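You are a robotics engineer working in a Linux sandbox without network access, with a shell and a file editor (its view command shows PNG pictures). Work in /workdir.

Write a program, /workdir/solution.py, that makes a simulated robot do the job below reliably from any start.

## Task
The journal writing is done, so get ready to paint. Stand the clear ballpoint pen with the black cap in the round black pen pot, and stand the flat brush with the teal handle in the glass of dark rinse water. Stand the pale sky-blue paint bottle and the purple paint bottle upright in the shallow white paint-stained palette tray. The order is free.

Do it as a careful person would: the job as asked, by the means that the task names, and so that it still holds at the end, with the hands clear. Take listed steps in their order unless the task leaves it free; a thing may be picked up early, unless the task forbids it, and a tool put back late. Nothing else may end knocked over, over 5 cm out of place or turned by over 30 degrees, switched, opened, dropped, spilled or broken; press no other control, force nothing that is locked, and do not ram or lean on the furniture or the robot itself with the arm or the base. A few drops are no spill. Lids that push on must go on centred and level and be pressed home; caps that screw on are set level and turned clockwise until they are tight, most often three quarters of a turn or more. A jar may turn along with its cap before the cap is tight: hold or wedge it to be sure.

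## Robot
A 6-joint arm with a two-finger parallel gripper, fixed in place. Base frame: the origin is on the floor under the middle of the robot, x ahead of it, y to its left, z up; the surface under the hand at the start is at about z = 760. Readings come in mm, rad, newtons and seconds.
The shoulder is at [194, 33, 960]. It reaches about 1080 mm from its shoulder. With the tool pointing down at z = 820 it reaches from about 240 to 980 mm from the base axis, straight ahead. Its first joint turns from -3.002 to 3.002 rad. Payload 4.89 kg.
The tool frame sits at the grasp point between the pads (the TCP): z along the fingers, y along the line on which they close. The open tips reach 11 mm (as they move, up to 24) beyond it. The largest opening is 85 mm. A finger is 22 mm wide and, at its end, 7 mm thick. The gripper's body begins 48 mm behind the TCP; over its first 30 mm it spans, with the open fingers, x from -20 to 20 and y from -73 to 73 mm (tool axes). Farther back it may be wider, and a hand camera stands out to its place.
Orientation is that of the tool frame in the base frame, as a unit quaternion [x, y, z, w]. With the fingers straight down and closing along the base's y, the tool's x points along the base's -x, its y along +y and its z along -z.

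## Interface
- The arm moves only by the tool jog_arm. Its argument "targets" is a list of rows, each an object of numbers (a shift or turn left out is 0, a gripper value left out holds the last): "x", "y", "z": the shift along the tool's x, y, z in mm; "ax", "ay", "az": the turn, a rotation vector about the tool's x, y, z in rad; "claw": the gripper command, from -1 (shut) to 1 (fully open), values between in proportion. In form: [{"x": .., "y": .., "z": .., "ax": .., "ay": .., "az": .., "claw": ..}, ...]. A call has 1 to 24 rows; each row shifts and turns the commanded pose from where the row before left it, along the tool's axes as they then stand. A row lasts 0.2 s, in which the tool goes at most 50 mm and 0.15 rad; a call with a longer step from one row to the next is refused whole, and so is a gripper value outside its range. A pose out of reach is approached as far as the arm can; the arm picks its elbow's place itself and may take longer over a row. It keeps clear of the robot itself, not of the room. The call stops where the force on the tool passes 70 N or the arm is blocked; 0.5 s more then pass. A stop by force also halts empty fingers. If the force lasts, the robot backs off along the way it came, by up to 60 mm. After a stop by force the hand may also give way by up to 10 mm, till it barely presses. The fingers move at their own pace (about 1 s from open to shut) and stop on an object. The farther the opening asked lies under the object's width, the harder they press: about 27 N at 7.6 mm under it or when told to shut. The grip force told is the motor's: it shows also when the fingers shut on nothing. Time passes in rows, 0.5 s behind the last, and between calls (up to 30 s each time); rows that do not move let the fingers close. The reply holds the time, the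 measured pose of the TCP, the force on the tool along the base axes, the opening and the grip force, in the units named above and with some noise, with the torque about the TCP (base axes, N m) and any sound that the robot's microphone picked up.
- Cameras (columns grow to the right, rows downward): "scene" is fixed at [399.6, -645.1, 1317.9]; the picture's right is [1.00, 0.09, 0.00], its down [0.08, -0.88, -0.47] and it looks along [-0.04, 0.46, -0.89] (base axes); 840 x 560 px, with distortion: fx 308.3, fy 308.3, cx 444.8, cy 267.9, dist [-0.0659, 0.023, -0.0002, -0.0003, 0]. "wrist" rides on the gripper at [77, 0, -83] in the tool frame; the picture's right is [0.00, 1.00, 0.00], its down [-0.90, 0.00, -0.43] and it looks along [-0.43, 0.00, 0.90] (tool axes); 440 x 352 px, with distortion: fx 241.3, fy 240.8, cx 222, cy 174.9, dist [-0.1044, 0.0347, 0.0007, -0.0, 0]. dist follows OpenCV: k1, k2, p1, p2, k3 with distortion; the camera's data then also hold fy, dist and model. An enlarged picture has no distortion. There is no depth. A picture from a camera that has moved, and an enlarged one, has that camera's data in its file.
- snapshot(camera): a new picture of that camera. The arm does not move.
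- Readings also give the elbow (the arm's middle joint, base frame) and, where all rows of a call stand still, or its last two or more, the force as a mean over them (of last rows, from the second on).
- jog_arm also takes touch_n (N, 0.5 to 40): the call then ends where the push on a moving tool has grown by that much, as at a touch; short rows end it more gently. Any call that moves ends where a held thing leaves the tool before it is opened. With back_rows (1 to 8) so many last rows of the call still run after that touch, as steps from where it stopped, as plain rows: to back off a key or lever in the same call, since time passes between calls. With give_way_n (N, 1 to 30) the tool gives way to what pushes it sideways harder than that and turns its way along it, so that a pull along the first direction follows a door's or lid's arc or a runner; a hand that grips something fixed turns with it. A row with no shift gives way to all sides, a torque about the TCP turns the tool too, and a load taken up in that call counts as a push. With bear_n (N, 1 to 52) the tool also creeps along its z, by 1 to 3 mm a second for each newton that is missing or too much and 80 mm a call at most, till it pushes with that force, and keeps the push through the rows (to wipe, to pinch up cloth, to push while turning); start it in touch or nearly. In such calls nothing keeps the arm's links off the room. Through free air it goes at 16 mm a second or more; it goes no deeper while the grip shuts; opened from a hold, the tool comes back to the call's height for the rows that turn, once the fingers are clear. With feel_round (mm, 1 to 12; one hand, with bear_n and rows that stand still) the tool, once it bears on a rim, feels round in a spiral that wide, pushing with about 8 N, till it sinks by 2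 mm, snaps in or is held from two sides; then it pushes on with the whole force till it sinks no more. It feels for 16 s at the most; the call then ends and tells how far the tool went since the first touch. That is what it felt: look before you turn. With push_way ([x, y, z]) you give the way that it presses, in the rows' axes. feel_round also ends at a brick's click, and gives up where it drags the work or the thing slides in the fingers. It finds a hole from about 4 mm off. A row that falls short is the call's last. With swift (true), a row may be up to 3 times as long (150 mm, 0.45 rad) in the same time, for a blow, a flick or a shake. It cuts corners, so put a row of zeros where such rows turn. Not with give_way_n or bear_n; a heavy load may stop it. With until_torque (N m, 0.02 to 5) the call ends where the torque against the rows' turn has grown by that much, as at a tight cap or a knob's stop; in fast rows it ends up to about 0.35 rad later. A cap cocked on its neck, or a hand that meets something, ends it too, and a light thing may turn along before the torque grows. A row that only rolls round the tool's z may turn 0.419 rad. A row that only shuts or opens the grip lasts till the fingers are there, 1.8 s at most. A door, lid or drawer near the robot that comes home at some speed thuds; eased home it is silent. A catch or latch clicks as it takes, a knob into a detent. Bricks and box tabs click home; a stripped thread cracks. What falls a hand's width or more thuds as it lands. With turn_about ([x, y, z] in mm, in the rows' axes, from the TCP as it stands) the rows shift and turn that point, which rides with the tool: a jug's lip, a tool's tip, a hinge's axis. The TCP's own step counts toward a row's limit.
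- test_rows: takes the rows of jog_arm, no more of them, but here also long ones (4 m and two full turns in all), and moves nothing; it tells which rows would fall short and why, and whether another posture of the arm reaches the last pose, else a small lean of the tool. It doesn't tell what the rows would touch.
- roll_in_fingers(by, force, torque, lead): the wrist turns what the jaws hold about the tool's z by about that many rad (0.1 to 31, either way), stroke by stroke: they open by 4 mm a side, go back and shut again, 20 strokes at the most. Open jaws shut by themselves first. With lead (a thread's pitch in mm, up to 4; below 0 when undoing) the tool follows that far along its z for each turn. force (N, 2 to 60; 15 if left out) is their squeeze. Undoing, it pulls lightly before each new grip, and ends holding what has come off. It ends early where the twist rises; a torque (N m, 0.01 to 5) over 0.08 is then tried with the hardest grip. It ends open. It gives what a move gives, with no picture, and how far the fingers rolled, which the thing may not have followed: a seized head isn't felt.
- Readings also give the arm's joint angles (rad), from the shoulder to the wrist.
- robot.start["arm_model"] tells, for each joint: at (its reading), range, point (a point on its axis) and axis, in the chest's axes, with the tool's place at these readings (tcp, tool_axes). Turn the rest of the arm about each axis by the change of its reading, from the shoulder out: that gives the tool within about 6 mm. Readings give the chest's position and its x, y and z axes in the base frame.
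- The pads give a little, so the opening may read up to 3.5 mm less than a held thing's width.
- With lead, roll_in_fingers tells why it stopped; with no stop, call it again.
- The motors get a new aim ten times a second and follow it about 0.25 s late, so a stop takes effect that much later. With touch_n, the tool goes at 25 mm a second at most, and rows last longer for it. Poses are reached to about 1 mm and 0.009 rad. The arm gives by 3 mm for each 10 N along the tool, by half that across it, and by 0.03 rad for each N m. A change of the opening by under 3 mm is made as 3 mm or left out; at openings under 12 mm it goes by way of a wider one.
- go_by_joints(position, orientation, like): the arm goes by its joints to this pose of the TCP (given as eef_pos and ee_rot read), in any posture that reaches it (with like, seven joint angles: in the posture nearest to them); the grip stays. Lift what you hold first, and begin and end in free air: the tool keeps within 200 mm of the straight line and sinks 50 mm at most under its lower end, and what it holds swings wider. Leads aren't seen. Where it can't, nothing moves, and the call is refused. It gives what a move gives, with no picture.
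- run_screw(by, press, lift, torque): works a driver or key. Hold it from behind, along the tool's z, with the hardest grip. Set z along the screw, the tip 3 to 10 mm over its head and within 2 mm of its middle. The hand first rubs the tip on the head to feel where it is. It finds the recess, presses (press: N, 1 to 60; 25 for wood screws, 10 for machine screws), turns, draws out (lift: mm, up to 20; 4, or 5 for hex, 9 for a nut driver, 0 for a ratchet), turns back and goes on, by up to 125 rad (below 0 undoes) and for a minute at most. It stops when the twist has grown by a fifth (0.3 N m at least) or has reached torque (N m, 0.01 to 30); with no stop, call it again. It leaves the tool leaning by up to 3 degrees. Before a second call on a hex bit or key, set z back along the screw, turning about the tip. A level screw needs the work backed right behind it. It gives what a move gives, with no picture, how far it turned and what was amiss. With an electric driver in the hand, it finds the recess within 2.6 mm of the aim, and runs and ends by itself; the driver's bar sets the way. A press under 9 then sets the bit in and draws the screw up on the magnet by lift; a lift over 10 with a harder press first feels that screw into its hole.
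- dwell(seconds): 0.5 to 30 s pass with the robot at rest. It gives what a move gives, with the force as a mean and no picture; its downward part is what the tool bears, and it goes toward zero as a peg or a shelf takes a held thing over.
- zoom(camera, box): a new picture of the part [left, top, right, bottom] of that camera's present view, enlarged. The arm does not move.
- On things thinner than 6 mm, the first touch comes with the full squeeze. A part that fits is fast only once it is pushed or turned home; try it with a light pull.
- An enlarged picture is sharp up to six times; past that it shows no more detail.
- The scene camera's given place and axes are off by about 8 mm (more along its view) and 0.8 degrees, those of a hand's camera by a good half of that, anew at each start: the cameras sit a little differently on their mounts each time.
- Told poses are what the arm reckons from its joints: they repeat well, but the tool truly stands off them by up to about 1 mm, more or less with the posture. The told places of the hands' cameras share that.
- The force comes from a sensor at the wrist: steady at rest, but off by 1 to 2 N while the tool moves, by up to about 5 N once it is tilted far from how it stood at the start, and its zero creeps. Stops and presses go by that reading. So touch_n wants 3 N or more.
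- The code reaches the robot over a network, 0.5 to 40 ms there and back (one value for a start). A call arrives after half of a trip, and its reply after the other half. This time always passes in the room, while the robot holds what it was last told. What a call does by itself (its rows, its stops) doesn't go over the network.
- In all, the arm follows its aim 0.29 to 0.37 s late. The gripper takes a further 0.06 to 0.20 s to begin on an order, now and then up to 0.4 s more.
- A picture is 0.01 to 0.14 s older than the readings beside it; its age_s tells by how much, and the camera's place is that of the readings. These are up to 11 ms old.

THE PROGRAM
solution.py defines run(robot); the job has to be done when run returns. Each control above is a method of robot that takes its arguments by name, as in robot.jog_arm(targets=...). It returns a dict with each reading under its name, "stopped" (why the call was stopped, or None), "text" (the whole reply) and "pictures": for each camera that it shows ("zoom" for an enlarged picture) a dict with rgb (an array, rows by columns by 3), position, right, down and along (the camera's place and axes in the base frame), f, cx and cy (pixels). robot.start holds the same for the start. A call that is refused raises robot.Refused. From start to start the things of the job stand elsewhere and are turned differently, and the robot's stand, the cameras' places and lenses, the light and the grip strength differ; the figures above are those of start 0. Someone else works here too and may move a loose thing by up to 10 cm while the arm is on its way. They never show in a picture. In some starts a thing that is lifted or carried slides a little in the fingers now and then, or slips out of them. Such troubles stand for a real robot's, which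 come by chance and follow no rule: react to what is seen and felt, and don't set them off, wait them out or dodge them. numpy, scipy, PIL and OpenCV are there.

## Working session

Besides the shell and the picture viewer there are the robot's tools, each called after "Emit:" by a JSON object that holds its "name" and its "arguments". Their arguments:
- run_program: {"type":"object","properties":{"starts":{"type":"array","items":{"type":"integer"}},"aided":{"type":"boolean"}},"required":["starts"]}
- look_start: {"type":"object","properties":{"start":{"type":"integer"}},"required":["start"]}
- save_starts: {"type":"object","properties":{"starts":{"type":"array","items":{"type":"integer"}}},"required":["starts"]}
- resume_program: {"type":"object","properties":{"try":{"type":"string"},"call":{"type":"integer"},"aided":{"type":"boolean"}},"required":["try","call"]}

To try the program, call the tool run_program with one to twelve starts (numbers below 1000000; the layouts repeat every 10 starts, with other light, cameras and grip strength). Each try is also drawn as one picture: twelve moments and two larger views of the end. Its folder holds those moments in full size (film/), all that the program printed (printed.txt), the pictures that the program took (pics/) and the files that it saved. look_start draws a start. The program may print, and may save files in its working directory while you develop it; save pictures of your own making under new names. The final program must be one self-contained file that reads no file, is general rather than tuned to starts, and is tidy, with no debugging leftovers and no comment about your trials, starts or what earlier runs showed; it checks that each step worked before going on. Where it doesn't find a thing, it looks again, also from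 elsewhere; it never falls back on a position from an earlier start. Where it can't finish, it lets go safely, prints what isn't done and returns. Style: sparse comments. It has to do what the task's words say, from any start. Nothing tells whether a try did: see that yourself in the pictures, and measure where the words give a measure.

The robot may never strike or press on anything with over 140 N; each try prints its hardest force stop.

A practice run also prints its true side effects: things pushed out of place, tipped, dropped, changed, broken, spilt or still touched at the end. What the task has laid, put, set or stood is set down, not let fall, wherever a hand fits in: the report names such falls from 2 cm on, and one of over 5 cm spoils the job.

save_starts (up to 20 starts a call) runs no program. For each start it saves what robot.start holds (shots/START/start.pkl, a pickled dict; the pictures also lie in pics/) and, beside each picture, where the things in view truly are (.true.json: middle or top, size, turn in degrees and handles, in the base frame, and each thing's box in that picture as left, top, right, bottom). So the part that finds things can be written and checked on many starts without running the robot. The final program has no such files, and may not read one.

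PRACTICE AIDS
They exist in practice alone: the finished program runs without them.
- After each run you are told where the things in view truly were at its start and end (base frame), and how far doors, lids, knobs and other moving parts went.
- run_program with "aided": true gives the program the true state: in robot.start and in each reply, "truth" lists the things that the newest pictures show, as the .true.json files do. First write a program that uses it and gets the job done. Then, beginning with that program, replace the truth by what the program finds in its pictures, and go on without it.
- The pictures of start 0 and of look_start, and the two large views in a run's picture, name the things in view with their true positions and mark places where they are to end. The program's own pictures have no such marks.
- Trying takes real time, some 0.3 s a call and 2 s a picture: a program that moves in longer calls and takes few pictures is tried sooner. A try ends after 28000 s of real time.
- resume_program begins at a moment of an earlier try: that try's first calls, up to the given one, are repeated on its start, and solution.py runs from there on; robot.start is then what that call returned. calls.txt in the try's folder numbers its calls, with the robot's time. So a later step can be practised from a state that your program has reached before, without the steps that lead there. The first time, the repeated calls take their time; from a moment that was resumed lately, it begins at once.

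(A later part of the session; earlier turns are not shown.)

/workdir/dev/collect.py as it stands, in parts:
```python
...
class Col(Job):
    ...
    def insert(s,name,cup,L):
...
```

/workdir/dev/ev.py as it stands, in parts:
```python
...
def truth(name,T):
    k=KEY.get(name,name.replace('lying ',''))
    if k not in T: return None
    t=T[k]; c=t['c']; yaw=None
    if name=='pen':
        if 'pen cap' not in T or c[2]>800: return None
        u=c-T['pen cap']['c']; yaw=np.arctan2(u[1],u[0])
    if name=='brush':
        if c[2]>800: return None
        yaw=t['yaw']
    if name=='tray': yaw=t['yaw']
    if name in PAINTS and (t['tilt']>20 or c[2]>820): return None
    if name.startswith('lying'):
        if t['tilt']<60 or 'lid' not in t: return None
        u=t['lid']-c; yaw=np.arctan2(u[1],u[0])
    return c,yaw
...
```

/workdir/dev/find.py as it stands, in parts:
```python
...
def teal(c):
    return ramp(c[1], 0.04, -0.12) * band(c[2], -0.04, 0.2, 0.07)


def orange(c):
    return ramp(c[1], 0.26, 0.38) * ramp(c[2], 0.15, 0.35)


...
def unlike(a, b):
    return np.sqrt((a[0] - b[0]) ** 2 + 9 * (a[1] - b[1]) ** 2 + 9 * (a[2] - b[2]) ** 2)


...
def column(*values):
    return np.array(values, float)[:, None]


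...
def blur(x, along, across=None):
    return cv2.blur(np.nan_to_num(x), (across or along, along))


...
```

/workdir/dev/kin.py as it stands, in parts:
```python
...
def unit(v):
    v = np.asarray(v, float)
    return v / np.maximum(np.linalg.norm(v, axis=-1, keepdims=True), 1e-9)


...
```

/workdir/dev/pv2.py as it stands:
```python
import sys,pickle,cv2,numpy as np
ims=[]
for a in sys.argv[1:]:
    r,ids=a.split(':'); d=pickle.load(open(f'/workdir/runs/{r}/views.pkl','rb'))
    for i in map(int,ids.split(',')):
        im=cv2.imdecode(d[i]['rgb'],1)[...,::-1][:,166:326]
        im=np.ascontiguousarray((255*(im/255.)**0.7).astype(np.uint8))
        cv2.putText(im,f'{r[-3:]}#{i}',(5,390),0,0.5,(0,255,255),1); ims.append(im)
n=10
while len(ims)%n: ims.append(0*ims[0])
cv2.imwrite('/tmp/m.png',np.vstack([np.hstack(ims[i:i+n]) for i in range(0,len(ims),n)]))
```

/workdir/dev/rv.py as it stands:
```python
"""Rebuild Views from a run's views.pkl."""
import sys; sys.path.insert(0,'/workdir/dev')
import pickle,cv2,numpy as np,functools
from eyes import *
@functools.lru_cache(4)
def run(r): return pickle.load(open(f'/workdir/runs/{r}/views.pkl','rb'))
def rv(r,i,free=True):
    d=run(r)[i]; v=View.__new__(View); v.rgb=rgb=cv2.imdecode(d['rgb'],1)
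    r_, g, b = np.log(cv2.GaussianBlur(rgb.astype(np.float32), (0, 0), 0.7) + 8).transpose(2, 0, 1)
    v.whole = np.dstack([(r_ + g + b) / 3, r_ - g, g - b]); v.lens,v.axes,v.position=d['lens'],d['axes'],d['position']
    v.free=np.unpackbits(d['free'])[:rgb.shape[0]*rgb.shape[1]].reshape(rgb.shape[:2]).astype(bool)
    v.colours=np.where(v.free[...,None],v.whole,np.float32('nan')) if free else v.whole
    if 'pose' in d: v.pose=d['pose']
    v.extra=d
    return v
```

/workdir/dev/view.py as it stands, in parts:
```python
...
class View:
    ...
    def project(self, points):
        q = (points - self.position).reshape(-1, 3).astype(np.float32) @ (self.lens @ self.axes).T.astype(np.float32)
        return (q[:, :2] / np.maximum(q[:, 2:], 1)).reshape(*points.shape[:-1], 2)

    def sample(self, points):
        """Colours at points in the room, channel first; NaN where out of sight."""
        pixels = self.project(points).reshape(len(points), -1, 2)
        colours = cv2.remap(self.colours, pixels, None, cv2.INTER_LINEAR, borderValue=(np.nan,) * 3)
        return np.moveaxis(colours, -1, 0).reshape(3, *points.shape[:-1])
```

Emit:
{"name": "resume_program", "arguments": {"try": "runs/017_start200", "call": 169}}

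```text
start 200: the program ran to its end; ended at 223 s after 6 calls; force stops 0; side effects: flat brush is still touched; picture: runs/019_start200/film.png
truly, at the start (base frame, mm): ballpoint pen middle [363.0, -661.0, 768.0], turned -175.0 degrees; pen pot middle [161.0, -467.0, 809.0], turned -179.0 degrees; flat brush middle [14.0, -586.0, 765.0], turned 49.0 degrees; rinse glass middle [424.0, -341.0, 800.0], turned 29.0 degrees; paint bottle middle [867.0, -438.0, 807.0], turned 37.0 degrees; palette tray top [606.0, -57.0, 764.0], turned -112.0 degrees; paint bottle middle [869.0, -473.0, 807.0], turned -73.0 degrees; pebble picture offcut middle [718.0, -202.0, 764.0], its own corners [[713.0, -180.0, 764.0], [700.0, -189.0, 764.0], [723.0, -223.0, 763.0], [736.0, -214.0, 764.0]], 100% lying open; palette tray middle [606.0, -57.0, 769.0], turned -112.0 degrees; cream paper sheet middle [781.0, -198.0, 763.0], its own corners [[776.0, -102.0, 763.0], [687.0, -181.0, 763.0], [786.0, -293.0, 763.0], [876.0, -214.0, 763.0]], 100% lying open; night picture middle [788.0, -209.0, 764.0], its own corners [[798.0, -171.0, 764.0], [749.0, -205.0, 764.0], [777.0, -246.0, 764.0], [827.0, -212.0, 764.0]], 100% lying open
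truly, at the end (base frame, mm): ballpoint pen middle [363.0, -661.0, 768.0], turned -175.0 degrees; pen pot middle [161.0, -467.0, 809.0], turned -179.0 degrees; flat brush middle [-68.0, -637.0, 825.0], turned 49.0 degrees; rinse glass middle [424.0, -341.0, 800.0], turned 29.0 degrees; paint bottle middle [867.0, -438.0, 807.0], turned 37.0 degrees; palette tray top [606.0, -57.0, 764.0], turned -112.0 degrees; paint bottle middle [869.0, -473.0, 807.0], turned -73.0 degrees; kraft art board middle [125.0, -839.0, 761.0], turned -42.0 degrees; pen cap middle [295.0, -669.0, 769.0], turned -175.0 degrees; paint towel middle [333.0, -798.0, 774.0], its own corners [[364.0, -690.0, 766.0], [353.0, -693.0, 772.0], [343.0, -685.0, 776.0], [368.0, -695.0, 783.0]], 27% lying open
dict_keys(['stopped', 'text', 't', 'eef_pos', 'ee_rot', 'contact_force', 'torque', 'width', 'gripper_force', 'joint angles', 'elbow', "joints allow a turn about the tool's z of", 'chest position', 'chest axes', 'pictures', 'arm_model']) [-2.023, 0.74, 0.0, 1.269, 1.672, 1.482, 0.239] [-59.0, -261.2, 1274.2]
up {'stopped': None, 'text': "would fall short: row 2, 3, 4, 5, 6 (row 2: the arm would meet the robot's body; short by 6.0 mm and 0.0 rad; no clear posture reaches the last pose from here; it does with the tool turned by [0.157, 0.192, 0.087] rad about the base axes)", 'would fall short': "row 2, 3, 4, 5, 6 (row 2: the arm would meet the robot's body; short by 6.0 mm and 0.0 rad; no clear posture reaches the last pose from here; it does with the tool turned by [0.157, 0.192, 0.087] rad about the base axes)", 'pictures': {}}
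x+ {'stopped': None, 'text': 'every row is in reach', 'every row is in reach': '', 'pictures': {}}
x+ up {'stopped': None, 'text': 'every row is in reach', 'every row is in reach': '', 'pictures': {}}
y- {'stopped': None, 'text': 'every row is in reach', 'every row is in reach': '', 'pictures': {}}
x+40 up60 {'stopped': None, 'text': "would fall short: row 3, 4, 5, 6 (row 3: the arm would meet the robot's body; short by 20.0 mm and 0.0 rad; no clear posture reaches the last pose from here; it does with the tool turned by [0.157, 0.192, 0.087] rad about the base axes)", 'would fall short': "row 3, 4, 5, 6 (row 3: the arm would meet the robot's body; short by 20.0 mm and 0.0 rad; no clear posture reaches the last pose from here; it does with the tool turned by [0.157, 0.192, 0.087] rad about the base axes)", 'pictures': {}}
down {'stopped': None, 'text': 'every row is in reach', 'every row is in reach': '', 'pictures': {}}
```

```bash
cd /workdir; python dev/pv2.py 017_start202:21,27,33,43,49,55,61,67,73,79 017_start207:51,52,57,58,63,64,69,70,75,76
```

```text
(no output)
```

View /tmp/m.png

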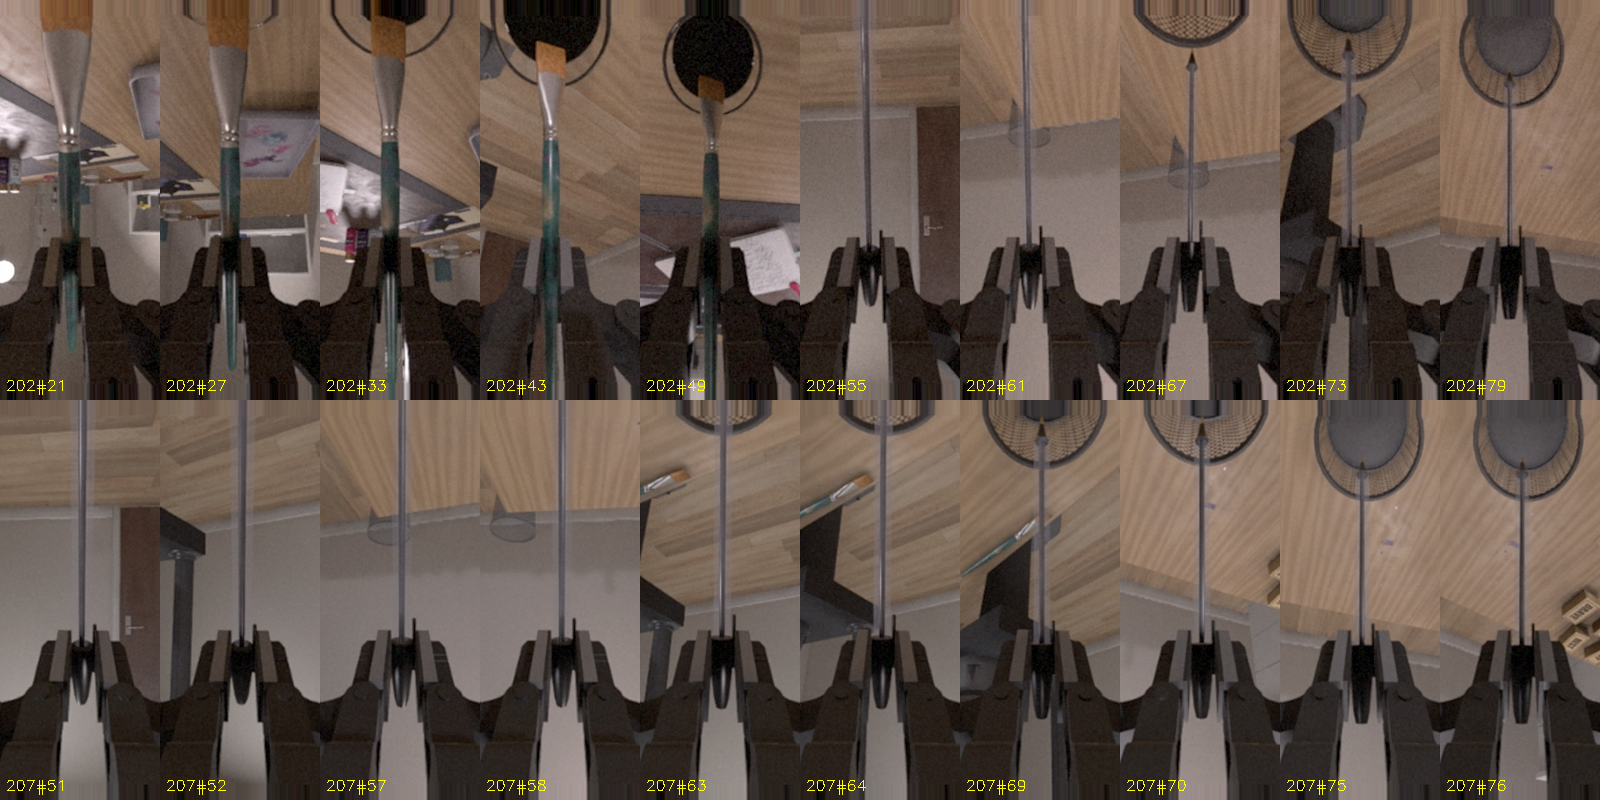

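```bash
cd /workdir; cat > /tmp/held.py <<'E'
import sys; sys.path.insert(0,'/workdir/dev')
from rv import *
import time
OUT={'brush':[((0,24,35,46,56,66,82,95,130),(9.2,8.8,8.2,6.7,4.7,4.6,5.2,5.1,4.2))],
     'pen':[((0,8,16,165),(0.5,2.3,4.1,4.1)),((0,8,14,165),(0.5,2.3,1.45,1.45))]}
def fit(view,name,grip,base=0.35,top=0.04,smooth=9,th0=0.0,prior=0.01):
    p,R=view.pose
    slope=cv2.blur(cv2.Sobel(view.whole,-1,1,0,ksize=1)/2,(1,smooth))
    e=unlike(np.moveaxis(slope,-1,0),np.zeros(3))
    edges=np.where(view.inside if hasattr(view,'inside') else True,e/(e+top),np.nan).astype(np.float32)
    cam=R.T@(view.position-p)
    phi=np.radians(np.linspace(-28,10.5,48)); rx,rz=np.sin(phi),np.cos(phi)
    def rate(h):
        th,z0,g,y0,dy=h.T[...,None]
        c,s=np.cos(th),np.sin(th)
        a=(cam[0]*rz-(cam[2]-z0)*rx)/np.maximum(c*rz-s*rx,1e-3)
        tot=0
        for xs,rs in OUT[name]:
            r=np.interp(g-a,xs,rs)
            v=[]
            for side in (-1,1):
                P=np.stack([a*c,y0+dy*a+side*r,z0+a*s],-1)@R.T+p
                v.append(cv2.remap(edges,view.project(P),None,cv2.INTER_LINEAR))
            tot=tot+np.where(a<g,(v[0]+v[1])/2-base,0).mean(1)/len(OUT[name])
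        return tot-prior*(((g[:,0]-grip)/10)**2+((z0[:,0]-20)/5)**2)
    rng=np.random.default_rng(0); out=[]
    for th in np.radians(np.arange(-20,81,10)):
        h=np.array([th,20,grip,0,0.]); sp=np.array([0.07,2,5,1.2,0.012])
        for _ in range(6):
            H=h+rng.normal(size=(200,5))*sp; sc=rate(H); el=np.argsort(-sc)[:20]
            h=H[el].mean(0); sp=0.3*sp+0.8*H[el].std(0)
        out.append((sc[el].mean(),h))
    return out
def cases():
    for s in (200,202,205,207):
        r=f'017_start{s}'
        for i,d in enumerate(run(r)):
            if d['note'] and d['load']: yield r,i,d
if __name__=='__main__':
    for r,i,d in cases():
        v=rv(r,i); name,th,kind=d['note']; end=d['load'][1]
        u=np.array([np.cos(np.radians(th)),0,np.sin(np.radians(th))]); grip=(end-[0,0,20])@u
        t0=time.time(); out=fit(v,name,grip); sc,h=max(out,key=lambda o:o[0])
        tip=np.array([0,0,h[1]])+h[2]*np.array([np.cos(h[0]),0,np.sin(h[0])])
        print(r[-3:],i,name,th,kind,'sc %.2f th %.0f z %.0f g %.0f(%.0f) y %.1f'%(sc,np.degrees(h[0]),h[1],h[2],grip,h[3]),'tip err',(tip-end)[[0,2]].round(), '%.1fs'%(time.time()-t0))
E
export OMP_NUM_THREADS=1 OPENBLAS_NUM_THREADS=1; python /tmp/held.py
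```

```text
200 20 brush 0 look sc 0.52 th 4 z 21 g 124(119) y 0.6 tip err [ 4. 11.] 0.1s
200 21 brush 0 over sc 0.48 th 4 z 21 g 123(119) y 0.1 tip err [ 3. 10.] 0.1s
200 22 brush 0 over sc 0.49 th 2 z 21 g 123(119) y 0.3 tip err [4. 5.] 0.1s
200 26 brush 10 look sc 0.52 th 14 z 21 g 128(119) y 0.3 tip err [ 7. 10.] 0.1s
200 27 brush 10 over sc 0.50 th 17 z 20 g 126(119) y 0.4 tip err [ 3. 15.] 0.1s
200 28 brush 10 over sc 0.49 th 14 z 21 g 124(119) y 0.2 tip err [ 3. 10.] 0.1s
202 20 brush 0 look sc 0.48 th -1 z 21 g 125(120) y -0.5 tip err [ 5. -0.] 0.1s
202 21 brush 0 over sc 0.41 th 3 z 21 g 125(120) y -0.7 tip err [4. 8.] 0.1s
202 22 brush 0 over sc 0.47 th 0 z 22 g 125(120) y -0.2 tip err [5. 4.] 0.1s
202 26 brush 10 look sc 0.49 th 12 z 22 g 126(119) y -0.1 tip err [6. 6.] 0.1s
202 27 brush 10 over sc 0.50 th 13 z 21 g 124(119) y -0.7 tip err [3. 6.] 0.1s
202 28 brush 10 over sc 0.49 th 11 z 21 g 126(119) y 0.1 tip err [6. 3.] 0.1s
202 32 brush 20 look sc 0.48 th 23 z 22 g 128(120) y -0.1 tip err [5. 9.] 0.1s
202 33 brush 20 over sc 0.49 th 25 z 22 g 128(120) y -0.4 tip err [ 3. 13.] 0.1s
202 34 brush 20 over sc 0.51 th 24 z 21 g 127(120) y -0.6 tip err [5. 9.] 0.1s
202 42 brush 30 look sc 0.43 th 28 z 22 g 128(119) y -0.6 tip err [12. -0.] 0.1s
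202 43 brush 30 over sc 0.43 th 28 z 23 g 132(119) y -0.6 tip err [15.  3.] 0.1s
202 44 brush 30 over sc 0.45 th 26 z 22 g 130(119) y -0.7 tip err [15. -3.] 0.1s
202 48 brush 42 look sc 0.36 th 45 z 22 g 128(119) y 0.0 tip err [5. 8.] 0.1s
202 49 brush 42 over sc 0.38 th 29 z 23 g 129(119) y -0.0 tip err [ 28. -19.] 0.1s
202 50 brush 42 over sc 0.41 th 28 z 24 g 126(119) y -0.5 tip err [ 27. -21.] 0.1s
202 54 pen 0 look sc 0.44 th -3 z 20 g 131(131) y -0.9 tip err [-0. -6.] 0.1s
202 55 pen 0 over sc 0.35 th -3 z 20 g 131(131) y -1.5 tip err [-1. -6.] 0.1s
202 56 pen 0 over sc 0.40 th -3 z 20 g 131(131) y -1.3 tip err [-0. -6.] 0.1s
202 60 pen 10 look sc 0.44 th 6 z 20 g 131(131) y -1.0 tip err [ 1. -9.] 0.2s
202 61 pen 10 over sc 0.37 th 7 z 20 g 130(131) y -0.7 tip err [ 1. -9.] 0.1s
202 62 pen 10 over sc 0.36 th 6 z 20 g 131(131) y -1.1 tip err [ 1. -9.] 0.1s
202 66 pen 20 look sc 0.38 th 36 z 20 g 131(131) y -0.4 tip err [-17.  31.] 0.1s
202 67 pen 20 over sc 0.34 th 39 z 20 g 134(131) y -0.7 tip err [-18.  36.] 0.1s
202 68 pen 20 over sc 0.37 th 29 z 20 g 134(131) y -0.8 tip err [-6. 18.] 0.1s
202 72 pen 30 look sc 0.41 th 31 z 20 g 130(130) y -0.8 tip err [ 1. -2.] 0.1s
202 73 pen 30 over sc 0.36 th 29 z 20 g 128(130) y -1.7 tip err [ 1. -7.] 0.1s
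202 74 pen 30 over sc 0.39 th 32 z 21 g 131(130) y -0.6 tip err [1. 0.] 0.1s
202 78 pen 42 look sc 0.35 th 43 z 20 g 129(131) y -0.9 tip err [ 1. -4.] 0.1s
202 79 pen 42 over sc 0.33 th 43 z 20 g 131(131) y -0.5 tip err [ 2. -1.] 0.1s
202 80 pen 42 over sc 0.32 th 43 z 20 g 130(131) y -0.4 tip err [ 1. -3.] 0.1s
205 20 brush 0 look sc 0.48 th -1 z 21 g 126(122) y -0.7 tip err [ 5. -0.] 0.1s
205 21 brush 0 over sc 0.49 th -2 z 21 g 126(122) y 0.5 tip err [ 4. -4.] 0.1s
205 22 brush 0 over sc 0.49 th -2 z 21 g 126(122) y 0.5 tip err [ 4. -3.] 0.1s
205 26 brush 10 look sc 0.49 th 15 z 21 g 125(119) y -0.6 tip err [ 3. 12.] 0.1s
205 27 brush 10 over sc 0.49 th 15 z 21 g 124(119) y -0.3 tip err [ 3. 11.] 0.1s
205 28 brush 10 over sc 0.48 th 14 z 21 g 126(119) y -0.3 tip err [ 5. 10.] 0.1s
205 32 brush 20 look sc 0.50 th 26 z 22 g 128(120) y -0.4 tip err [ 3. 14.] 0.1s
205 33 brush 20 over sc 0.48 th 26 z 21 g 126(120) y -0.0 tip err [ 1. 14.] 0.1s
205 34 brush 20 over sc 0.49 th 26 z 21 g 128(120) y -0.3 tip err [ 3. 14.] 0.1s
205 38 brush 30 look sc 0.46 th 35 z 22 g 128(119) y -0.7 tip err [ 4. 12.] 0.1s
205 39 brush 30 over sc 0.47 th 31 z 22 g 126(119) y 0.2 tip err [6. 5.] 0.1s
205 40 brush 30 over sc 0.45 th 31 z 22 g 125(119) y -0.1 tip err [6. 4.] 0.1s
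205 44 brush 42 look sc 0.40 th 45 z 21 g 125(120) y -0.9 tip err [2. 7.] 0.1s
205 45 brush 42 over sc 0.41 th 34 z 23 g 122(120) y -0.7 tip err [ 15. -12.] 0.1s
205 46 brush 42 over sc 0.39 th 29 z 23 g 122(120) y -0.6 tip err [ 21. -21.] 0.1s
205 50 pen 0 look sc 0.45 th -3 z 20 g 131(131) y -0.9 tip err [-0. -7.] 0.1s
205 51 pen 0 over sc 0.35 th -3 z 20 g 131(131) y -0.8 tip err [-0. -6.] 0.1s
205 52 pen 0 over sc 0.41 th -4 z 20 g 131(131) y -0.7 tip err [-0. -8.] 0.1s
205 56 pen 10 look sc 0.45 th 6 z 20 g 130(130) y -0.7 tip err [ 1. -9.] 0.1s
205 57 pen 10 over sc 0.37 th 6 z 20 g 130(130) y -0.8 tip err [ 0. -9.] 0.1s
205 58 pen 10 over sc 0.38 th 8 z 20 g 130(130) y -0.2 tip err [-0. -5.] 0.1s
205 62 pen 20 look sc 0.43 th 20 z 19 g 132(132) y -0.6 tip err [ 1. -3.] 0.1s
205 63 pen 20 over sc 0.39 th 16 z 20 g 131(132) y -0.6 tip err [  3. -11.] 0.1s
205 64 pen 20 over sc 0.42 th 18 z 20 g 132(132) y -0.4 tip err [ 3. -9.] 0.1s
205 68 pen 30 look sc 0.43 th 31 z 20 g 130(131) y -1.0 tip err [-1. -0.] 0.1s
205 69 pen 30 over sc 0.40 th 32 z 20 g 129(131) y -0.4 tip err [-1. -0.] 0.1s
205 70 pen 30 over sc 0.41 th 32 z 20 g 130(131) y -0.4 tip err [-1.  0.] 0.1s
205 74 pen 42 look sc 0.35 th 46 z 19 g 131(131) y -0.9 tip err [-3.  2.] 0.1s
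205 75 pen 42 over sc 0.34 th 46 z 20 g 131(131) y -0.5 tip err [-2.  2.] 0.1s
205 76 pen 42 over sc 0.34 th 46 z 19 g 130(131) y -0.6 tip err [-3.  2.] 0.1s
207 20 brush 0 look sc 0.51 th 7 z 20 g 126(118) y 0.0 tip err [ 7. 15.] 0.1s
207 21 brush 0 over sc 0.47 th 9 z 20 g 127(118) y 0.1 tip err [ 8. 19.] 0.1s
207 22 brush 0 over sc 0.49 th 2 z 19 g 127(118) y 0.5 tip err [9. 4.] 0.1s
207 26 brush 10 look sc 0.50 th 12 z 21 g 125(119) y -0.0 tip err [4. 6.] 0.1s
207 27 brush 10 over sc 0.49 th 12 z 21 g 124(119) y 0.2 tip err [4. 5.] 0.1s
207 28 brush 10 over sc 0.50 th 12 z 21 g 124(119) y 0.3 tip err [4. 5.] 0.1s
207 32 brush 20 look sc 0.51 th 26 z 21 g 127(121) y -0.2 tip err [ 1. 14.] 0.1s
207 33 brush 20 over sc 0.48 th 25 z 21 g 132(121) y -0.3 tip err [ 7. 13.] 0.1s
207 34 brush 20 over sc 0.47 th 21 z 21 g 134(121) y 0.1 tip err [12.  6.] 0.1s
207 38 brush 30 look sc 0.48 th 35 z 22 g 127(120) y 0.4 tip err [ 3. 11.] 0.1s
207 39 brush 30 over sc 0.47 th 30 z 21 g 123(120) y -0.0 tip err [ 6. -1.] 0.1s
207 40 brush 30 over sc 0.46 th 30 z 21 g 123(120) y -0.1 tip err [ 6. -1.] 0.1s
207 44 brush 42 look sc 0.41 th 45 z 22 g 126(120) y -0.3 tip err [3. 6.] 0.1s
207 45 brush 42 over sc 0.45 th 29 z 21 g 120(120) y 0.0 tip err [ 19. -25.] 0.1s
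207 46 brush 42 over sc 0.47 th 29 z 21 g 121(120) y -0.2 tip err [ 19. -24.] 0.1s
207 50 pen 0 look sc 0.42 th -3 z 20 g 130(131) y -0.6 tip err [-0. -7.] 0.1s
207 51 pen 0 over sc 0.35 th -3 z 20 g 131(131) y -0.5 tip err [ 0. -8.] 0.1s
207 52 pen 0 over sc 0.37 th -4 z 19 g 131(131) y -0.4 tip err [-0. -8.] 0.1s
207 56 pen 10 look sc 0.44 th 7 z 20 g 130(131) y -0.7 tip err [  0. -10.] 0.1s
207 57 pen 10 over sc 0.36 th 7 z 20 g 130(131) y -0.8 tip err [ 0. -9.] 0.1s
207 58 pen 10 over sc 0.35 th 7 z 20 g 130(131) y -1.0 tip err [ 0. -8.] 0.1s
207 62 pen 20 look sc 0.43 th 16 z 20 g 131(131) y -0.4 tip err [  3. -11.] 0.1s
207 63 pen 20 over sc 0.39 th 19 z 19 g 131(131) y -0.3 tip err [ 1. -5.] 0.1s
207 64 pen 20 over sc 0.40 th 18 z 19 g 131(131) y -0.2 tip err [ 2. -6.] 0.1s
207 68 pen 30 look sc 0.43 th 33 z 20 g 129(130) y -0.5 tip err [-2.  1.] 0.1s
207 69 pen 30 over sc 0.40 th 32 z 20 g 127(130) y -0.3 tip err [-3. -2.] 0.1s
207 70 pen 30 over sc 0.40 th 33 z 20 g 129(130) y -0.8 tip err [-2.  2.] 0.1s
207 74 pen 42 look sc 0.37 th 44 z 20 g 127(130) y -0.1 tip err [-2. -3.] 0.1s
207 75 pen 42 over sc 0.34 th 45 z 19 g 129(130) y -0.7 tip err [-1. -1.] 0.1s
207 76 pen 42 over sc 0.34 th 45 z 20 g 130(130) y -0.6 tip err [-1.  0.] 0.1s
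```

```bash
cd /workdir; python - <<'E'
s=open('/tmp/held.py').read()
s=s.replace("((0,24,35,46,56,66,82,95,130),(9.2,8.8,8.2,6.7,4.7,4.6,5.2,5.1,4.2))","((0,19,30,41,51,61,77,90,125),(9.2,8.7,8.1,6.6,4.7,4.6,5.1,5.0,4.2))")
s=s.replace("(0.5,2.3,4.1,4.1)","(0.5,2.3,4.25,4.25)").replace("(0.5,2.3,1.45,1.45)","(0.5,2.3,1.5,1.5)")
s=s.replace("        return tot-prior","""        if name=='brush':
            col=view.sample(np.stack([a*c,y0+dy*a,z0+a*s],-1)@R.T+p); S=g-a
            m=np.where(S>61,teal(col),np.where(S<19,orange(col),(1-teal(col))*(1-orange(col))))
            tot=tot+CW*np.where(S>0,m-0.5,0).mean(1)
        return tot-prior""").replace("def fit(","CW=1\ndef fit(").replace("    p,R=view.pose\n","    p,R=view.pose; view.colours=view.whole\n")
s=s[:s.index("if __name__")]+'''
def ev(**k):
    res={}
    for r,i,d in cases():
        v=rv(r,i); name,th,kind=d['note']; end=d['load'][1]
        u=np.array([np.cos(np.radians(th)),0,np.sin(np.radians(th))]); grip=(end-[0,0,20])@u
        out=fit(v,name,grip,**k); sc,h=max(out,key=lambda o:o[0])
        tip=np.array([0,0,h[1]])+h[2]*np.array([np.cos(h[0]),0,np.sin(h[0])])
        res.setdefault((name,th),[]).append('%d/%d'%((tip-end)@u,(tip-end)@np.cross(u,[0,1,0])))
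    for k,v in res.items(): print(k,' '.join(v))
if __name__=='__main__':
    ev(); print(); ev(base=0.5); print(); ev(top=0.08,base=0.3)
'''
open('/tmp/held.py','w').write(s)
E
export OMP_NUM_THREADS=1 OPENBLAS_NUM_THREADS=1; python /tmp/held.py
```

```text
('brush', 0) -3/11 -3/16 -2/6 -1/-1 -1/2 0/0 -2/2 -2/-2 -2/-2 0/17 0/19 2/5
('brush', 10) 1/3 1/3 0/0 -1/1 -1/-1 0/-4 -1/2 -1/1 0/3 -1/-3 -1/-1 -1/0
('brush', 20) 1/1 1/0 0/-2 0/0 1/6 0/-1 0/3 0/4 0/3
('brush', 30) 3/2 5/0 7/1 1/4 0/0 0/0 0/1 -2/-3 -2/-3
('brush', 42) 2/4 4/2 5/3 0/0 0/0 -71/-116 0/1 -74/-115 -69/-108
('pen', 0) 0/0 0/0 0/0 0/0 0/0 0/-1 0/0 0/-1 0/-2
('pen', 10) 0/-3 0/-1 0/-2 0/-2 -1/-2 0/2 -1/-3 -1/-2 -1/-1
('pen', 20) -5/35 -5/37 -6/33 -2/5 0/0 0/0 0/-1 0/2 0/0
('pen', 30) 0/-2 -1/-5 0/0 0/1 0/2 0/1 0/2 -1/1 0/3
('pen', 42) 0/-2 1/-1 0/-1 0/4 0/3 0/3 -1/0 0/1 0/1

('brush', 0) -3/11 -3/16 -2/6 -1/-1 -1/2 0/0 -2/2 -2/-2 -2/-2 0/17 0/19 2/5
('brush', 10) 1/3 1/3 0/0 -1/1 -1/-1 0/-4 -1/2 -1/1 0/3 -1/-3 -1/-1 -1/0
('brush', 20) 1/1 1/0 1/0 0/0 1/6 0/-1 0/3 0/4 0/3
('brush', 30) 4/3 5/-1 6/1 1/6 0/0 0/0 0/2 -2/-2 -2/-2
('brush', 42) 1/4 4/2 6/4 0/0 0/0 -1/-1 0/1 -2/0 -2/-2
('pen', 0) 0/0 0/0 0/0 0/0 0/0 0/-1 0/0 0/-1 0/-2
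('pen', 10) 0/-3 0/-1 0/-2 0/-2 -1/-2 0/2 -1/-3 -1/-2 -1/-1
('pen', 20) -5/36 -6/38 -5/36 -2/5 0/0 0/0 0/-1 0/2 0/0
('pen', 30) 0/-1 0/-2 0/1 0/3 0/2 0/3 0/3 -1/1 0/4
('pen', 42) 0/0 0/0 0/1 -1/4 0/4 0/4 -1/1 0/1 0/2

('brush', 0) -3/12 -2/14 -2/5 -1/-1 0/3 0/0 -2/3 -2/-2 -2/-3 0/15 1/18 2/8
('brush', 10) 1/5 1/2 0/0 0/3 -1/1 0/-4 -1/2 -1/2 0/3 0/-1 -1/0 -1/-1
('brush', 20) 1/1 1/0 1/0 0/0 1/6 0/0 0/4 1/5 0/3
('brush', 30) 4/1 5/0 5/1 2/6 0/0 0/0 0/3 -2/-3 -2/-2
('brush', 42) 2/4 5/4 6/3 0/0 0/0 -72/-116 0/1 -1/0 -2/-2
('pen', 0) 0/-1 0/0 0/0 0/0 0/0 0/-2 0/-1 0/0 0/-1
('pen', 10) 0/-2 0/-1 0/-2 -1/-2 -1/-2 0/1 0/-3 0/-2 -1/-1
('pen', 20) -5/37 -6/38 -5/36 -1/5 0/0 0/0 0/-2 0/2 0/0
('pen', 30) 0/0 0/-2 0/1 1/4 0/2 0/4 0/3 -2/0 0/4
('pen', 42) 0/0 0/-1 0/1 -1/4 0/4 0/4 -1/0 0/1 1/2
```

```bash
cd /workdir; python dev/pv2.py 017_start200:20,21,22,26 017_start207:20,21,22,26,45,46 
```

```text
(no output)
```

View /tmp/m.png

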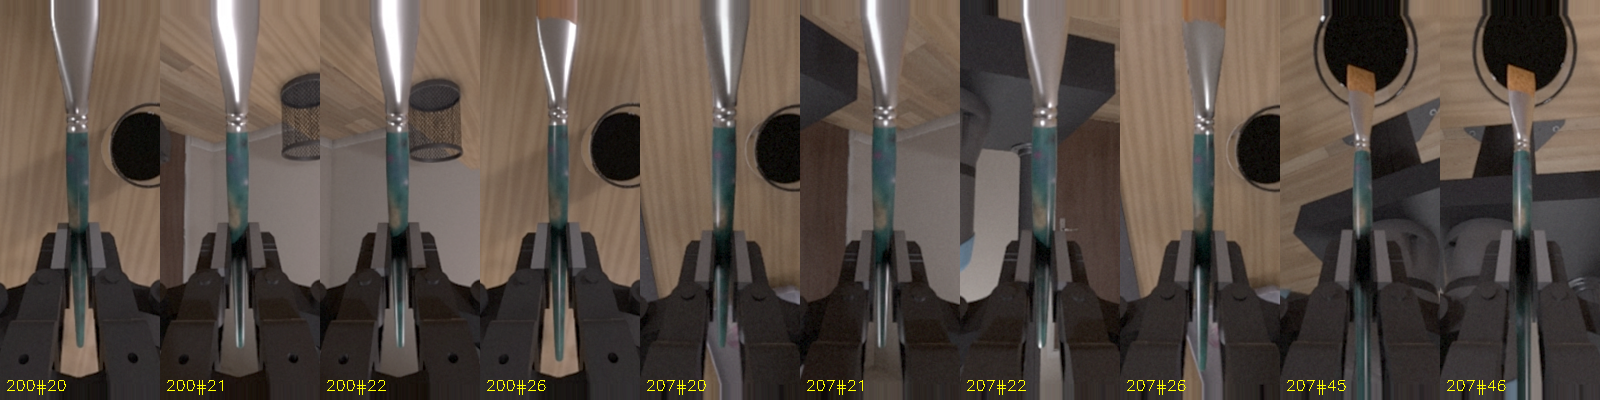

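```bash
cd /workdir; cat > dev/hold.py <<'E'
from find import *

# Radius against the distance from the tip, for each pair of edges that a stick shows.
OUTLINES = {'brush': [((0, 19, 30, 41, 51, 61, 77, 90, 125), (9.2, 8.7, 8.1, 6.6, 4.7, 4.6, 5.1, 5.0, 4.2))],
            'pen': [((0, 8, 16), (0.5, 2.3, 4.25)), ((0, 8, 14), (0.5, 2.3, 1.5))]}


def rate_holds(view, edges, name, holds):
    """Ways for a stick to lie between the pads: swing, tool z at the pads, length to the tip, shift, skew and roll."""
    p, R = view.pose
    swing, level, grip, shift, skew, roll = holds.T[..., None]
    camera, slope = R.T @ (view.position - p), np.tan(np.radians(np.linspace(-28, 10.5, 48)))
    ahead = (camera[0] - (camera[2] - level) * slope) / np.maximum(np.cos(swing) - np.sin(swing) * slope, 1e-3)
    from_tip = grip - ahead

    def read(image, ahead, aside=0.0):
        points = np.stack([ahead * np.cos(swing), shift + skew * ahead + aside, level + ahead * np.sin(swing)], -1)
        return cv2.remap(image, view.project(p + points @ R.T), None, cv2.INTER_LINEAR).T

    radii = [np.interp(from_tip, *outline) for outline in OUTLINES[name]]
    fit = np.mean([read(edges, ahead, s * (r - np.maximum(r - 5, 0) * roll ** 2)) for r in radii for s in (-1, 1)], 0).T - 0.5
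    if name == 'brush':
        c = read(view.whole, ahead)
        fit += np.select([from_tip.T > 61, from_tip.T < 19], [teal(c), orange(c)], (1 - teal(c)) * (1 - orange(c))).T - 0.5
        fit += END * (teal(read(view.whole, grip - [188, 192, 196, 204, 208, 212])).T @ [1, 1, 1, -1, -1, -1])[:, None]
    return np.where(from_tip > 0, fit, 0).mean(1)

END=0.02
def find_hold(view, name, swing, grip):
    """How a stick now lies in the fingers, told from its width and its end in the picture: its tip and its swing."""
    slope = cv2.blur(cv2.Sobel(view.whole, -1, 1, 0, ksize=1), (1, 9))
    strength = unlike(np.moveaxis(slope, -1, 0), np.zeros(3))
    edges, found = (strength / (strength + 0.08)).astype(np.float32), []

    def rate(holds):
        return rate_holds(view, edges, name, holds) - 0.01 * np.sum(((holds[:, 1:3] - [20, grip]) / [5, 10]) ** 2, 1)

    for start in swing + np.radians(np.arange(0, 81, 10)):
        hold, spread = np.array([start, 20, grip, 0, 0, 0.3]), np.array([0.07, 2, 5, 1.2, 0.012, 0.3])
        for draw in np.random.default_rng(0).normal(size=(7, 250, 6)):
            holds = hold + draw * spread
            scores = rate(holds)
            elite = np.argsort(-scores)[:25]
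            hold, spread = holds[elite].mean(0), 0.3 * spread + 0.8 * holds[elite].std(0)
        found.append((scores[elite].mean(), *hold[:3]))
    return max(found)
E
cat > /tmp/held2.py <<'E'
import sys; sys.path.insert(0,'/workdir/dev'); sys.path.insert(0,'/tmp')
from held import *
import hold
def ev():
    res={}
    for r,i,d in cases():
        v=rv(r,i); name,th,kind=d['note']; end=d['load'][1]
        u=np.array([np.cos(np.radians(th)),0,np.sin(np.radians(th))]); grip=(end-[0,0,20])@u
        sc,*h=hold.find_hold(v,name,0,grip)
        tip=np.array([0,0,h[1]])+h[2]*np.array([np.cos(h[0]),0,np.sin(h[0])])
        res.setdefault((name,th),[]).append('%d/%d(%d)'%((tip-end)@u,(tip-end)@np.cross(u,[0,1,0]),sc*100))
    for k,v in res.items(): print(k,' '.join(v))
    for r,ids,name,grip in [('016_start203',(39,40),'brush',120),('016_start208',(45,46,47,48),'brush',142)]+[(f'016_start{s}',(39,40),'brush',120) for s in (202,205,206,207)]+[(f'016_start{s}',(47,48),'pen',131) for s in (202,205,206,207)]:
        o=[]
        for i in ids:
            v=rv(r,i); A=unit(np.array([[0,1,0],[-0.9,0,-0.43],[-0.43,0,0.9]])); R=v.axes.T@A; v.pose=(v.position-R@[77,0,-83],R)
            sc,*h=hold.find_hold(v,name,0,grip); o.append('sc %.2f th %.0f z %.0f g %.0f'%(sc,np.degrees(h[0]),h[1],h[2]))
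        print(r,name,' | '.join(o))
for e in (0,0.02): hold.END=e; ev()
E
export OMP_NUM_THREADS=1 OPENBLAS_NUM_THREADS=1; time python /tmp/held2.py
```

```text
('brush', 0) -3/9(73) -3/17(57) -2/6(57) -1/-2(70) -1/1(70) 0/-3(77) -2/2(67) -2/-1(70) -2/0(69) 0/17(62) 1/15(62) 2/4(64)
('brush', 10) 1/2(71) 1/2(67) 0/0(70) -1/1(78) -2/-3(81) 0/-11(70) -1/3(67) -1/0(66) -1/0(62) -1/-3(69) -1/-3(75) -1/-3(75)
('brush', 20) 1/0(74) 1/0(77) 1/-1(75) 0/0(63) 1/5(64) 0/0(65) -2/-2(69) 0/2(59) -2/0(59)
('brush', 30) 3/1(61) 6/1(60) 6/2(57) 0/2(58) -1/-1(70) -1/-1(62) -1/0(67) -2/-3(61) -2/-4(59)
('brush', 42) 2/5(55) 4/2(51) 6/3(55) 0/0(51) 0/-1(54) 0/0(49) 0/1(57) -2/-1(57) -2/-2(54)
('pen', 0) 0/0(29) 0/0(20) 0/0(25) 0/0(30) 0/1(20) 0/-1(26) 0/0(27) 0/-1(20) 0/-1(22)
('pen', 10) 0/0(29) 0/0(21) 0/-1(20) 0/0(29) 0/-1(22) 0/3(23) 0/-2(28) 0/0(20) 0/1(19)
('pen', 20) -5/36(24) -5/39(20) -5/36(23) -1/6(28) 0/0(23) 0/0(26) 0/-2(28) 0/2(24) 0/0(25)
('pen', 30) 0/0(27) 0/-2(21) 0/0(24) 1/4(28) 1/5(25) 0/4(25) 0/3(28) -1/2(25) 0/3(25)
('pen', 42) 0/0(22) 2/1(20) 0/1(19) 0/5(22) 1/4(21) 0/5(21) 0/2(23) 1/2(21) 2/3(21)
016_start203 brush sc 0.18 th -15 z 18 g 114 | sc 0.14 th -17 z 17 g 114
016_start208 brush sc 0.79 th 15 z 20 g 138 | sc 0.78 th 8 z 21 g 136 | sc 0.70 th 10 z 21 g 136 | sc 0.65 th 32 z 21 g 148
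016_start202 brush sc 0.70 th 1 z 19 g 112 | sc 0.70 th -4 z 20 g 113
016_start205 brush sc 0.66 th -0 z 21 g 116 | sc 0.78 th -2 z 20 g 115
016_start206 brush sc 0.79 th 3 z 19 g 118 | sc 0.65 th 2 z 21 g 117
016_start207 brush sc 0.64 th 4 z 19 g 122 | sc 0.58 th 2 z 19 g 122
016_start202 pen sc 0.29 th 2 z 19 g 132 | sc 0.22 th -1 z 19 g 131
016_start205 pen sc 0.30 th 1 z 20 g 131 | sc 0.22 th 0 z 20 g 131
016_start206 pen sc 0.30 th 1 z 20 g 131 | sc 0.21 th 3 z 20 g 131
016_start207 pen sc 0.27 th -4 z 19 g 131 | sc 0.21 th -4 z 19 g 131
('brush', 0) -3/5(78) -2/9(63) -2/6(63) -1/-1(75) -1/2(76) 0/0(82) -2/2(73) -2/0(76) -2/-1(75) 2/6(67) 2/4(67) 3/0(69)
('brush', 10) 1/0(75) 1/1(72) 0/0(75) -1/0(81) -1/-1(87) 0/-7(75) -1/1(73) -1/0(72) -1/0(68) -1/-2(75) -1/-2(81) -1/-2(81)
('brush', 20) 1/-1(77) 1/1(80) 0/0(78) 0/0(69) 0/3(70) 0/-1(71) -1/0(73) 0/0(63) -1/1(64)
('brush', 30) 3/0(65) 6/2(59) 5/0(60) 0/2(62) 0/-1(73) 0/0(66) 0/0(69) -2/-3(63) -1/-2(62)
('brush', 42) 3/6(56) 5/4(53) 7/5(56) 0/0(52) 0/0(54) 0/0(49) 0/1(57) -2/-1(57) -2/-1(54)
('pen', 0) 0/0(29) 0/0(20) 0/0(25) 0/0(30) 0/1(20) 0/-1(26) 0/0(27) 0/-1(20) 0/-1(22)
('pen', 10) 0/0(29) 0/0(21) 0/-1(20) 0/0(29) 0/-1(22) 0/3(23) 0/-2(28) 0/0(20) 0/1(19)
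('pen', 20) -5/36(24) -5/39(20) -5/36(23) -1/6(28) 0/0(23) 0/0(26) 0/-2(28) 0/2(24) 0/0(25)
('pen', 30) 0/0(27) 0/-2(21) 0/0(24) 1/4(28) 1/5(25) 0/4(25) 0/3(28) -1/2(25) 0/3(25)
('pen', 42) 0/0(22) 2/1(20) 0/1(19) 0/5(22) 1/4(21) 0/5(21) 0/2(23) 1/2(21) 2/3(21)
016_start203 brush sc 0.19 th -14 z 18 g 114 | sc 0.14 th -17 z 17 g 114
016_start208 brush sc 0.81 th 2 z 25 g 136 | sc 0.82 th -1 z 25 g 136 | sc 0.74 th 0 z 25 g 135 | sc 0.68 th 0 z 23 g 135
016_start202 brush sc 0.74 th -1 z 20 g 112 | sc 0.76 th -1 z 18 g 113
016_start205 brush sc 0.72 th 0 z 20 g 116 | sc 0.84 th -1 z 19 g 115
016_start206 brush sc 0.84 th -1 z 21 g 118 | sc 0.71 th 0 z 23 g 118
016_start207 brush sc 0.69 th 3 z 20 g 122 | sc 0.64 th 2 z 19 g 122
016_start202 pen sc 0.29 th 2 z 19 g 132 | sc 0.22 th -1 z 19 g 131
016_start205 pen sc 0.30 th 1 z 20 g 131 | sc 0.22 th 0 z 20 g 131
016_start206 pen sc 0.30 th 1 z 20 g 131 | sc 0.21 th 3 z 20 g 131
016_start207 pen sc 0.27 th -4 z 19 g 131 | sc 0.21 th -4 z 19 g 131
real	0m48.906s
user	0m48.621s
sys	0m0.220s
```

```bash
cd /workdir; python - <<'E'
s=open('dev/hold.py').read()
s=s.replace("np.linspace(-28, 10.5, 48)","np.linspace(-30, 10.5, 56)")
s=s.replace("(1 - teal(c)) * (1 - orange(c))).T - 0.5","FER * (1 - teal(c)) * (1 - orange(c))).T - 0.5").replace("END=0.02","END=0.02;FER=0.5")
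s=s.replace("np.arange(0, 81, 10)","np.arange(0, 101, 10)").replace("[0.07, 2, 5, 1.2","[0.07, 2, 7, 1.2").replace("/ [5, 10]","/ [6, 14]")
open('dev/hold.py','w').write(s)
s=open('/tmp/held2.py').read()
s=s.replace("for e in (0,0.02): hold.END=e; ev()","ev()")
open('/tmp/held2.py','w').write(s)
E
export OMP_NUM_THREADS=1 OPENBLAS_NUM_THREADS=1; time python /tmp/held2.py
```

```text
('brush', 0) -1/4(51) -2/8(38) -2/5(39) -1/0(48) 0/5(48) 0/1(55) -2/2(47) -2/0(49) -2/-1(49) 2/6(42) 3/5(40) 3/0(41)
('brush', 10) 1/-1(50) 0/0(48) 0/0(52) 0/6(56) -1/3(60) 0/-3(49) 0/3(46) -1/1(44) 0/4(41) 0/0(45) 0/0(51) 0/0(51)
('brush', 20) 1/3(52) 1/3(55) 1/1(52) 1/4(46) 0/2(46) 0/0(46) 0/2(47) 1/5(40) 0/2(39)
('brush', 30) 5/6(45) 7/4(41) 7/3(41) 1/3(43) 0/0(52) 1/3(45) 0/2(48) -1/-2(40) -1/-2(39)
('brush', 42) 6/7(39) 7/6(37) 8/7(38) 4/5(34) 1/2(38) 1/1(33) -2/0(39) -1/1(39) -2/-3(35)
('pen', 0) 0/0(29) 0/0(19) 0/0(25) 0/0(30) 0/1(20) 0/-1(26) 0/0(27) 0/-1(20) 0/-1(22)
('pen', 10) 0/-2(29) 0/1(21) 0/-1(20) 0/0(29) 0/-1(22) 0/3(22) 0/-2(28) 0/0(20) 0/1(19)
('pen', 20) -5/37(24) -5/40(20) -5/37(23) -2/5(28) 0/0(23) 0/0(26) 0/-2(28) 0/2(24) 0/0(24)
('pen', 30) 0/0(26) -2/-4(22) 3/4(23) 2/5(28) 2/6(25) 1/5(25) -1/1(28) -1/1(25) 0/3(24)
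('pen', 42) 0/0(23) 3/3(20) 1/2(19) 0/5(22) 1/5(21) 2/6(21) 1/4(24) 1/3(21) 3/5(21)
016_start203 brush sc 0.14 th 90 z 23 g 136 | sc 0.08 th 87 z 20 g 126
016_start208 brush sc 0.67 th 1 z 25 g 136 | sc 0.68 th -1 z 25 g 135 | sc 0.60 th 0 z 25 g 136 | sc 0.54 th 0 z 23 g 136
016_start202 brush sc 0.46 th -0 z 21 g 112 | sc 0.48 th -1 z 19 g 112
016_start205 brush sc 0.46 th 1 z 20 g 116 | sc 0.56 th -0 z 19 g 115
016_start206 brush sc 0.58 th -1 z 21 g 119 | sc 0.47 th 0 z 23 g 118
016_start207 brush sc 0.45 th 3 z 19 g 123 | sc 0.39 th 2 z 19 g 123
016_start202 pen sc 0.28 th 1 z 20 g 134 | sc 0.22 th -1 z 19 g 132
016_start205 pen sc 0.30 th 1 z 20 g 131 | sc 0.22 th 0 z 20 g 131
016_start206 pen sc 0.30 th 1 z 20 g 131 | sc 0.21 th 2 z 20 g 131
016_start207 pen sc 0.27 th -3 z 19 g 131 | sc 0.21 th -4 z 19 g 130
real	0m42.334s
user	0m42.093s
sys	0m0.167s
```

```bash
cd /workdir/dev; grep -h -A1 'flanks' ../runs/016_start*/log.txt | grep 't=' | grep -c TOUCH; grep -h -A1 'flanks' ../runs/016_start*/log.txt | grep 't=' | grep -v TOUCH | cut -c1-120
cat > hold.py <<'E'
from find import *

# Radius against the distance from the tip, for each pair of edges that a stick shows.
OUTLINES = {'brush': [((0, 19, 30, 41, 51, 61, 77, 90, 125), (9.2, 8.7, 8.1, 6.6, 4.7, 4.6, 5.1, 5.0, 4.2))],
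            'pen': [((0, 8, 16), (0.5, 2.3, 4.25)), ((0, 8, 14), (0.5, 2.3, 1.5))]}


def rate_holds(view, edges, name, holds):
    """Ways for a stick to lie between the pads: swing, tool z at the pads, length to the tip, shift, skew and roll."""
    p, R = view.pose
    swing, level, grip, shift, skew, roll = holds.T
    camera, slope = R.T @ (view.position - p), np.tan(np.radians(np.linspace(-30, 10.5, 56)))[:, None]
    ahead = (camera[0] - (camera[2] - level) * slope) / np.maximum(np.cos(swing) - np.sin(swing) * slope, 1e-3)
    from_tip = grip - ahead

    def read(image, along, aside=0.0):
        points = np.stack([along * np.cos(swing), shift + skew * along + aside, level + along * np.sin(swing)], -1)
        return cv2.remap(image, view.project(p + points @ R.T), None, cv2.INTER_LINEAR)

    radii = [np.interp(from_tip, *outline) for outline in OUTLINES[name]]
    fit = np.mean([read(edges, ahead, s * (r - np.maximum(r - 5, 0) * roll ** 2)) for r in radii for s in (-1, 1)], 0) - 0.5
    if name == 'brush':
        c, end = (np.moveaxis(read(view.whole, along), -1, 0) for along in (ahead, grip - column(188, 192, 196, 204, 208, 212)))
        fit += np.select([from_tip > 61, from_tip < 19], [teal(c), orange(c)], (1 - teal(c)) * (1 - orange(c)) / 2) - 0.5
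        fit += 0.02 * (teal(end)[:3].sum(0) - teal(end)[3:].sum(0))
    return np.where(from_tip > 0, fit, 0).mean(0)


def find_hold(view, name, grip):
    """How a stick lies in the fingers, told from its width and its ends: its tip and its way back, in tool axes."""
    slope = cv2.blur(cv2.Sobel(view.whole, -1, 1, 0, ksize=1), (1, 9))
    strength = unlike(np.moveaxis(slope, -1, 0), np.zeros(3))
    edges, found = (strength / (strength + 0.08)).astype(np.float32), []
    for swing in np.radians(range(-20, 101, 10)):
        hold, spread = np.array([swing, 20, grip, 0, 0, 0.3]), np.array([0.07, 2, 7, 1.2, 0.012, 0.3])
        for draw in np.random.default_rng(0).normal(size=(7, 250, 6)):
            holds = hold + draw * spread
            scores = rate_holds(view, edges, name, holds) - np.sum(((holds[:, 1:3] - [20, grip]) / [60, 140]) ** 2, 1)
            elite = np.argsort(-scores)[:25]
            hold, spread = holds[elite].mean(0), 0.3 * spread + 0.8 * holds[elite].std(0)
        found.append((scores[elite].mean(), *hold[:3]))
    _, swing, level, grip = max(found)
    way = np.array([np.cos(swing), 0, np.sin(swing)])
    return level * UP + grip * way, -way
E
cat > /tmp/held3.py <<'E'
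import sys; sys.path.insert(0,'/workdir/dev'); sys.path.insert(0,'/tmp')
from held import *
import hold
res={}
for r,i,d in cases():
    v=rv(r,i); name,th,kind=d['note']; end=d['load'][1]
    u=np.array([np.cos(np.radians(th)),0,np.sin(np.radians(th))]); grip=(end-[0,0,20])@u
    tip,al=hold.find_hold(v,name,grip)
    res.setdefault((name,th),[]).append('%d/%d'%((tip-end)@u,(tip-end)@np.cross(u,[0,1,0])))
for k,v in res.items(): print(k,' '.join(v))
for i in (39,40):
    v=rv('016_start203',i); A=unit(np.array([[0,1,0],[-0.9,0,-0.43],[-0.43,0,0.9]])); R=v.axes.T@A; v.pose=(v.position-R@[77,0,-83],R)
    print(hold.find_hold(v,'brush',120))
E
export OMP_NUM_THREADS=1 OPENBLAS_NUM_THREADS=1; python /tmp/held3.py
```

```text
15
      t=218.4 p=[495.7, -137.6, 864.4] a=[-125.0, 59.0] w=7.6 F=[-0.4, -3.5, -1.3]  
      t=249.2 p=[502.1, -182.1, 972.1] a=[-75.0, 59.0] w=8.8 F=[0.3, 0.5, -1.8]  
('brush', 0) -1/4 -2/8 -2/5 -1/0 0/5 0/1 -2/2 -2/0 -2/-1 2/6 3/5 3/0
('brush', 10) 1/-1 0/0 0/0 0/6 -1/3 0/-3 0/3 -1/1 0/4 0/0 0/0 0/0
('brush', 20) 1/3 1/3 1/1 1/4 0/2 0/0 0/2 1/5 0/2
('brush', 30) 5/6 7/4 7/3 1/3 0/0 1/3 0/2 -1/-2 -1/-2
('brush', 42) 6/7 7/6 8/7 4/5 1/2 1/1 -2/0 -1/1 -2/-3
('pen', 0) 0/0 0/0 0/0 0/0 0/1 0/-1 0/0 0/-1 0/-1
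('pen', 10) 0/-2 0/1 0/-1 0/0 0/-1 0/3 0/-2 0/0 0/1
('pen', 20) -5/37 -5/40 -5/37 -2/5 0/0 0/0 0/-2 0/2 0/0
('pen', 30) 0/0 -2/-4 3/4 2/5 2/6 1/5 -1/1 -1/1 0/3
('pen', 42) 0/0 3/3 1/2 0/5 1/5 2/6 1/4 1/3 3/5
(array([ -0.70854825,   0.        , 159.28698539]), array([ 0.00520291, -0.        , -0.99998646]))
(array([  7.29533307,   0.        , 145.83142889]), array([-0.05809621, -0.        , -0.99831099]))
```

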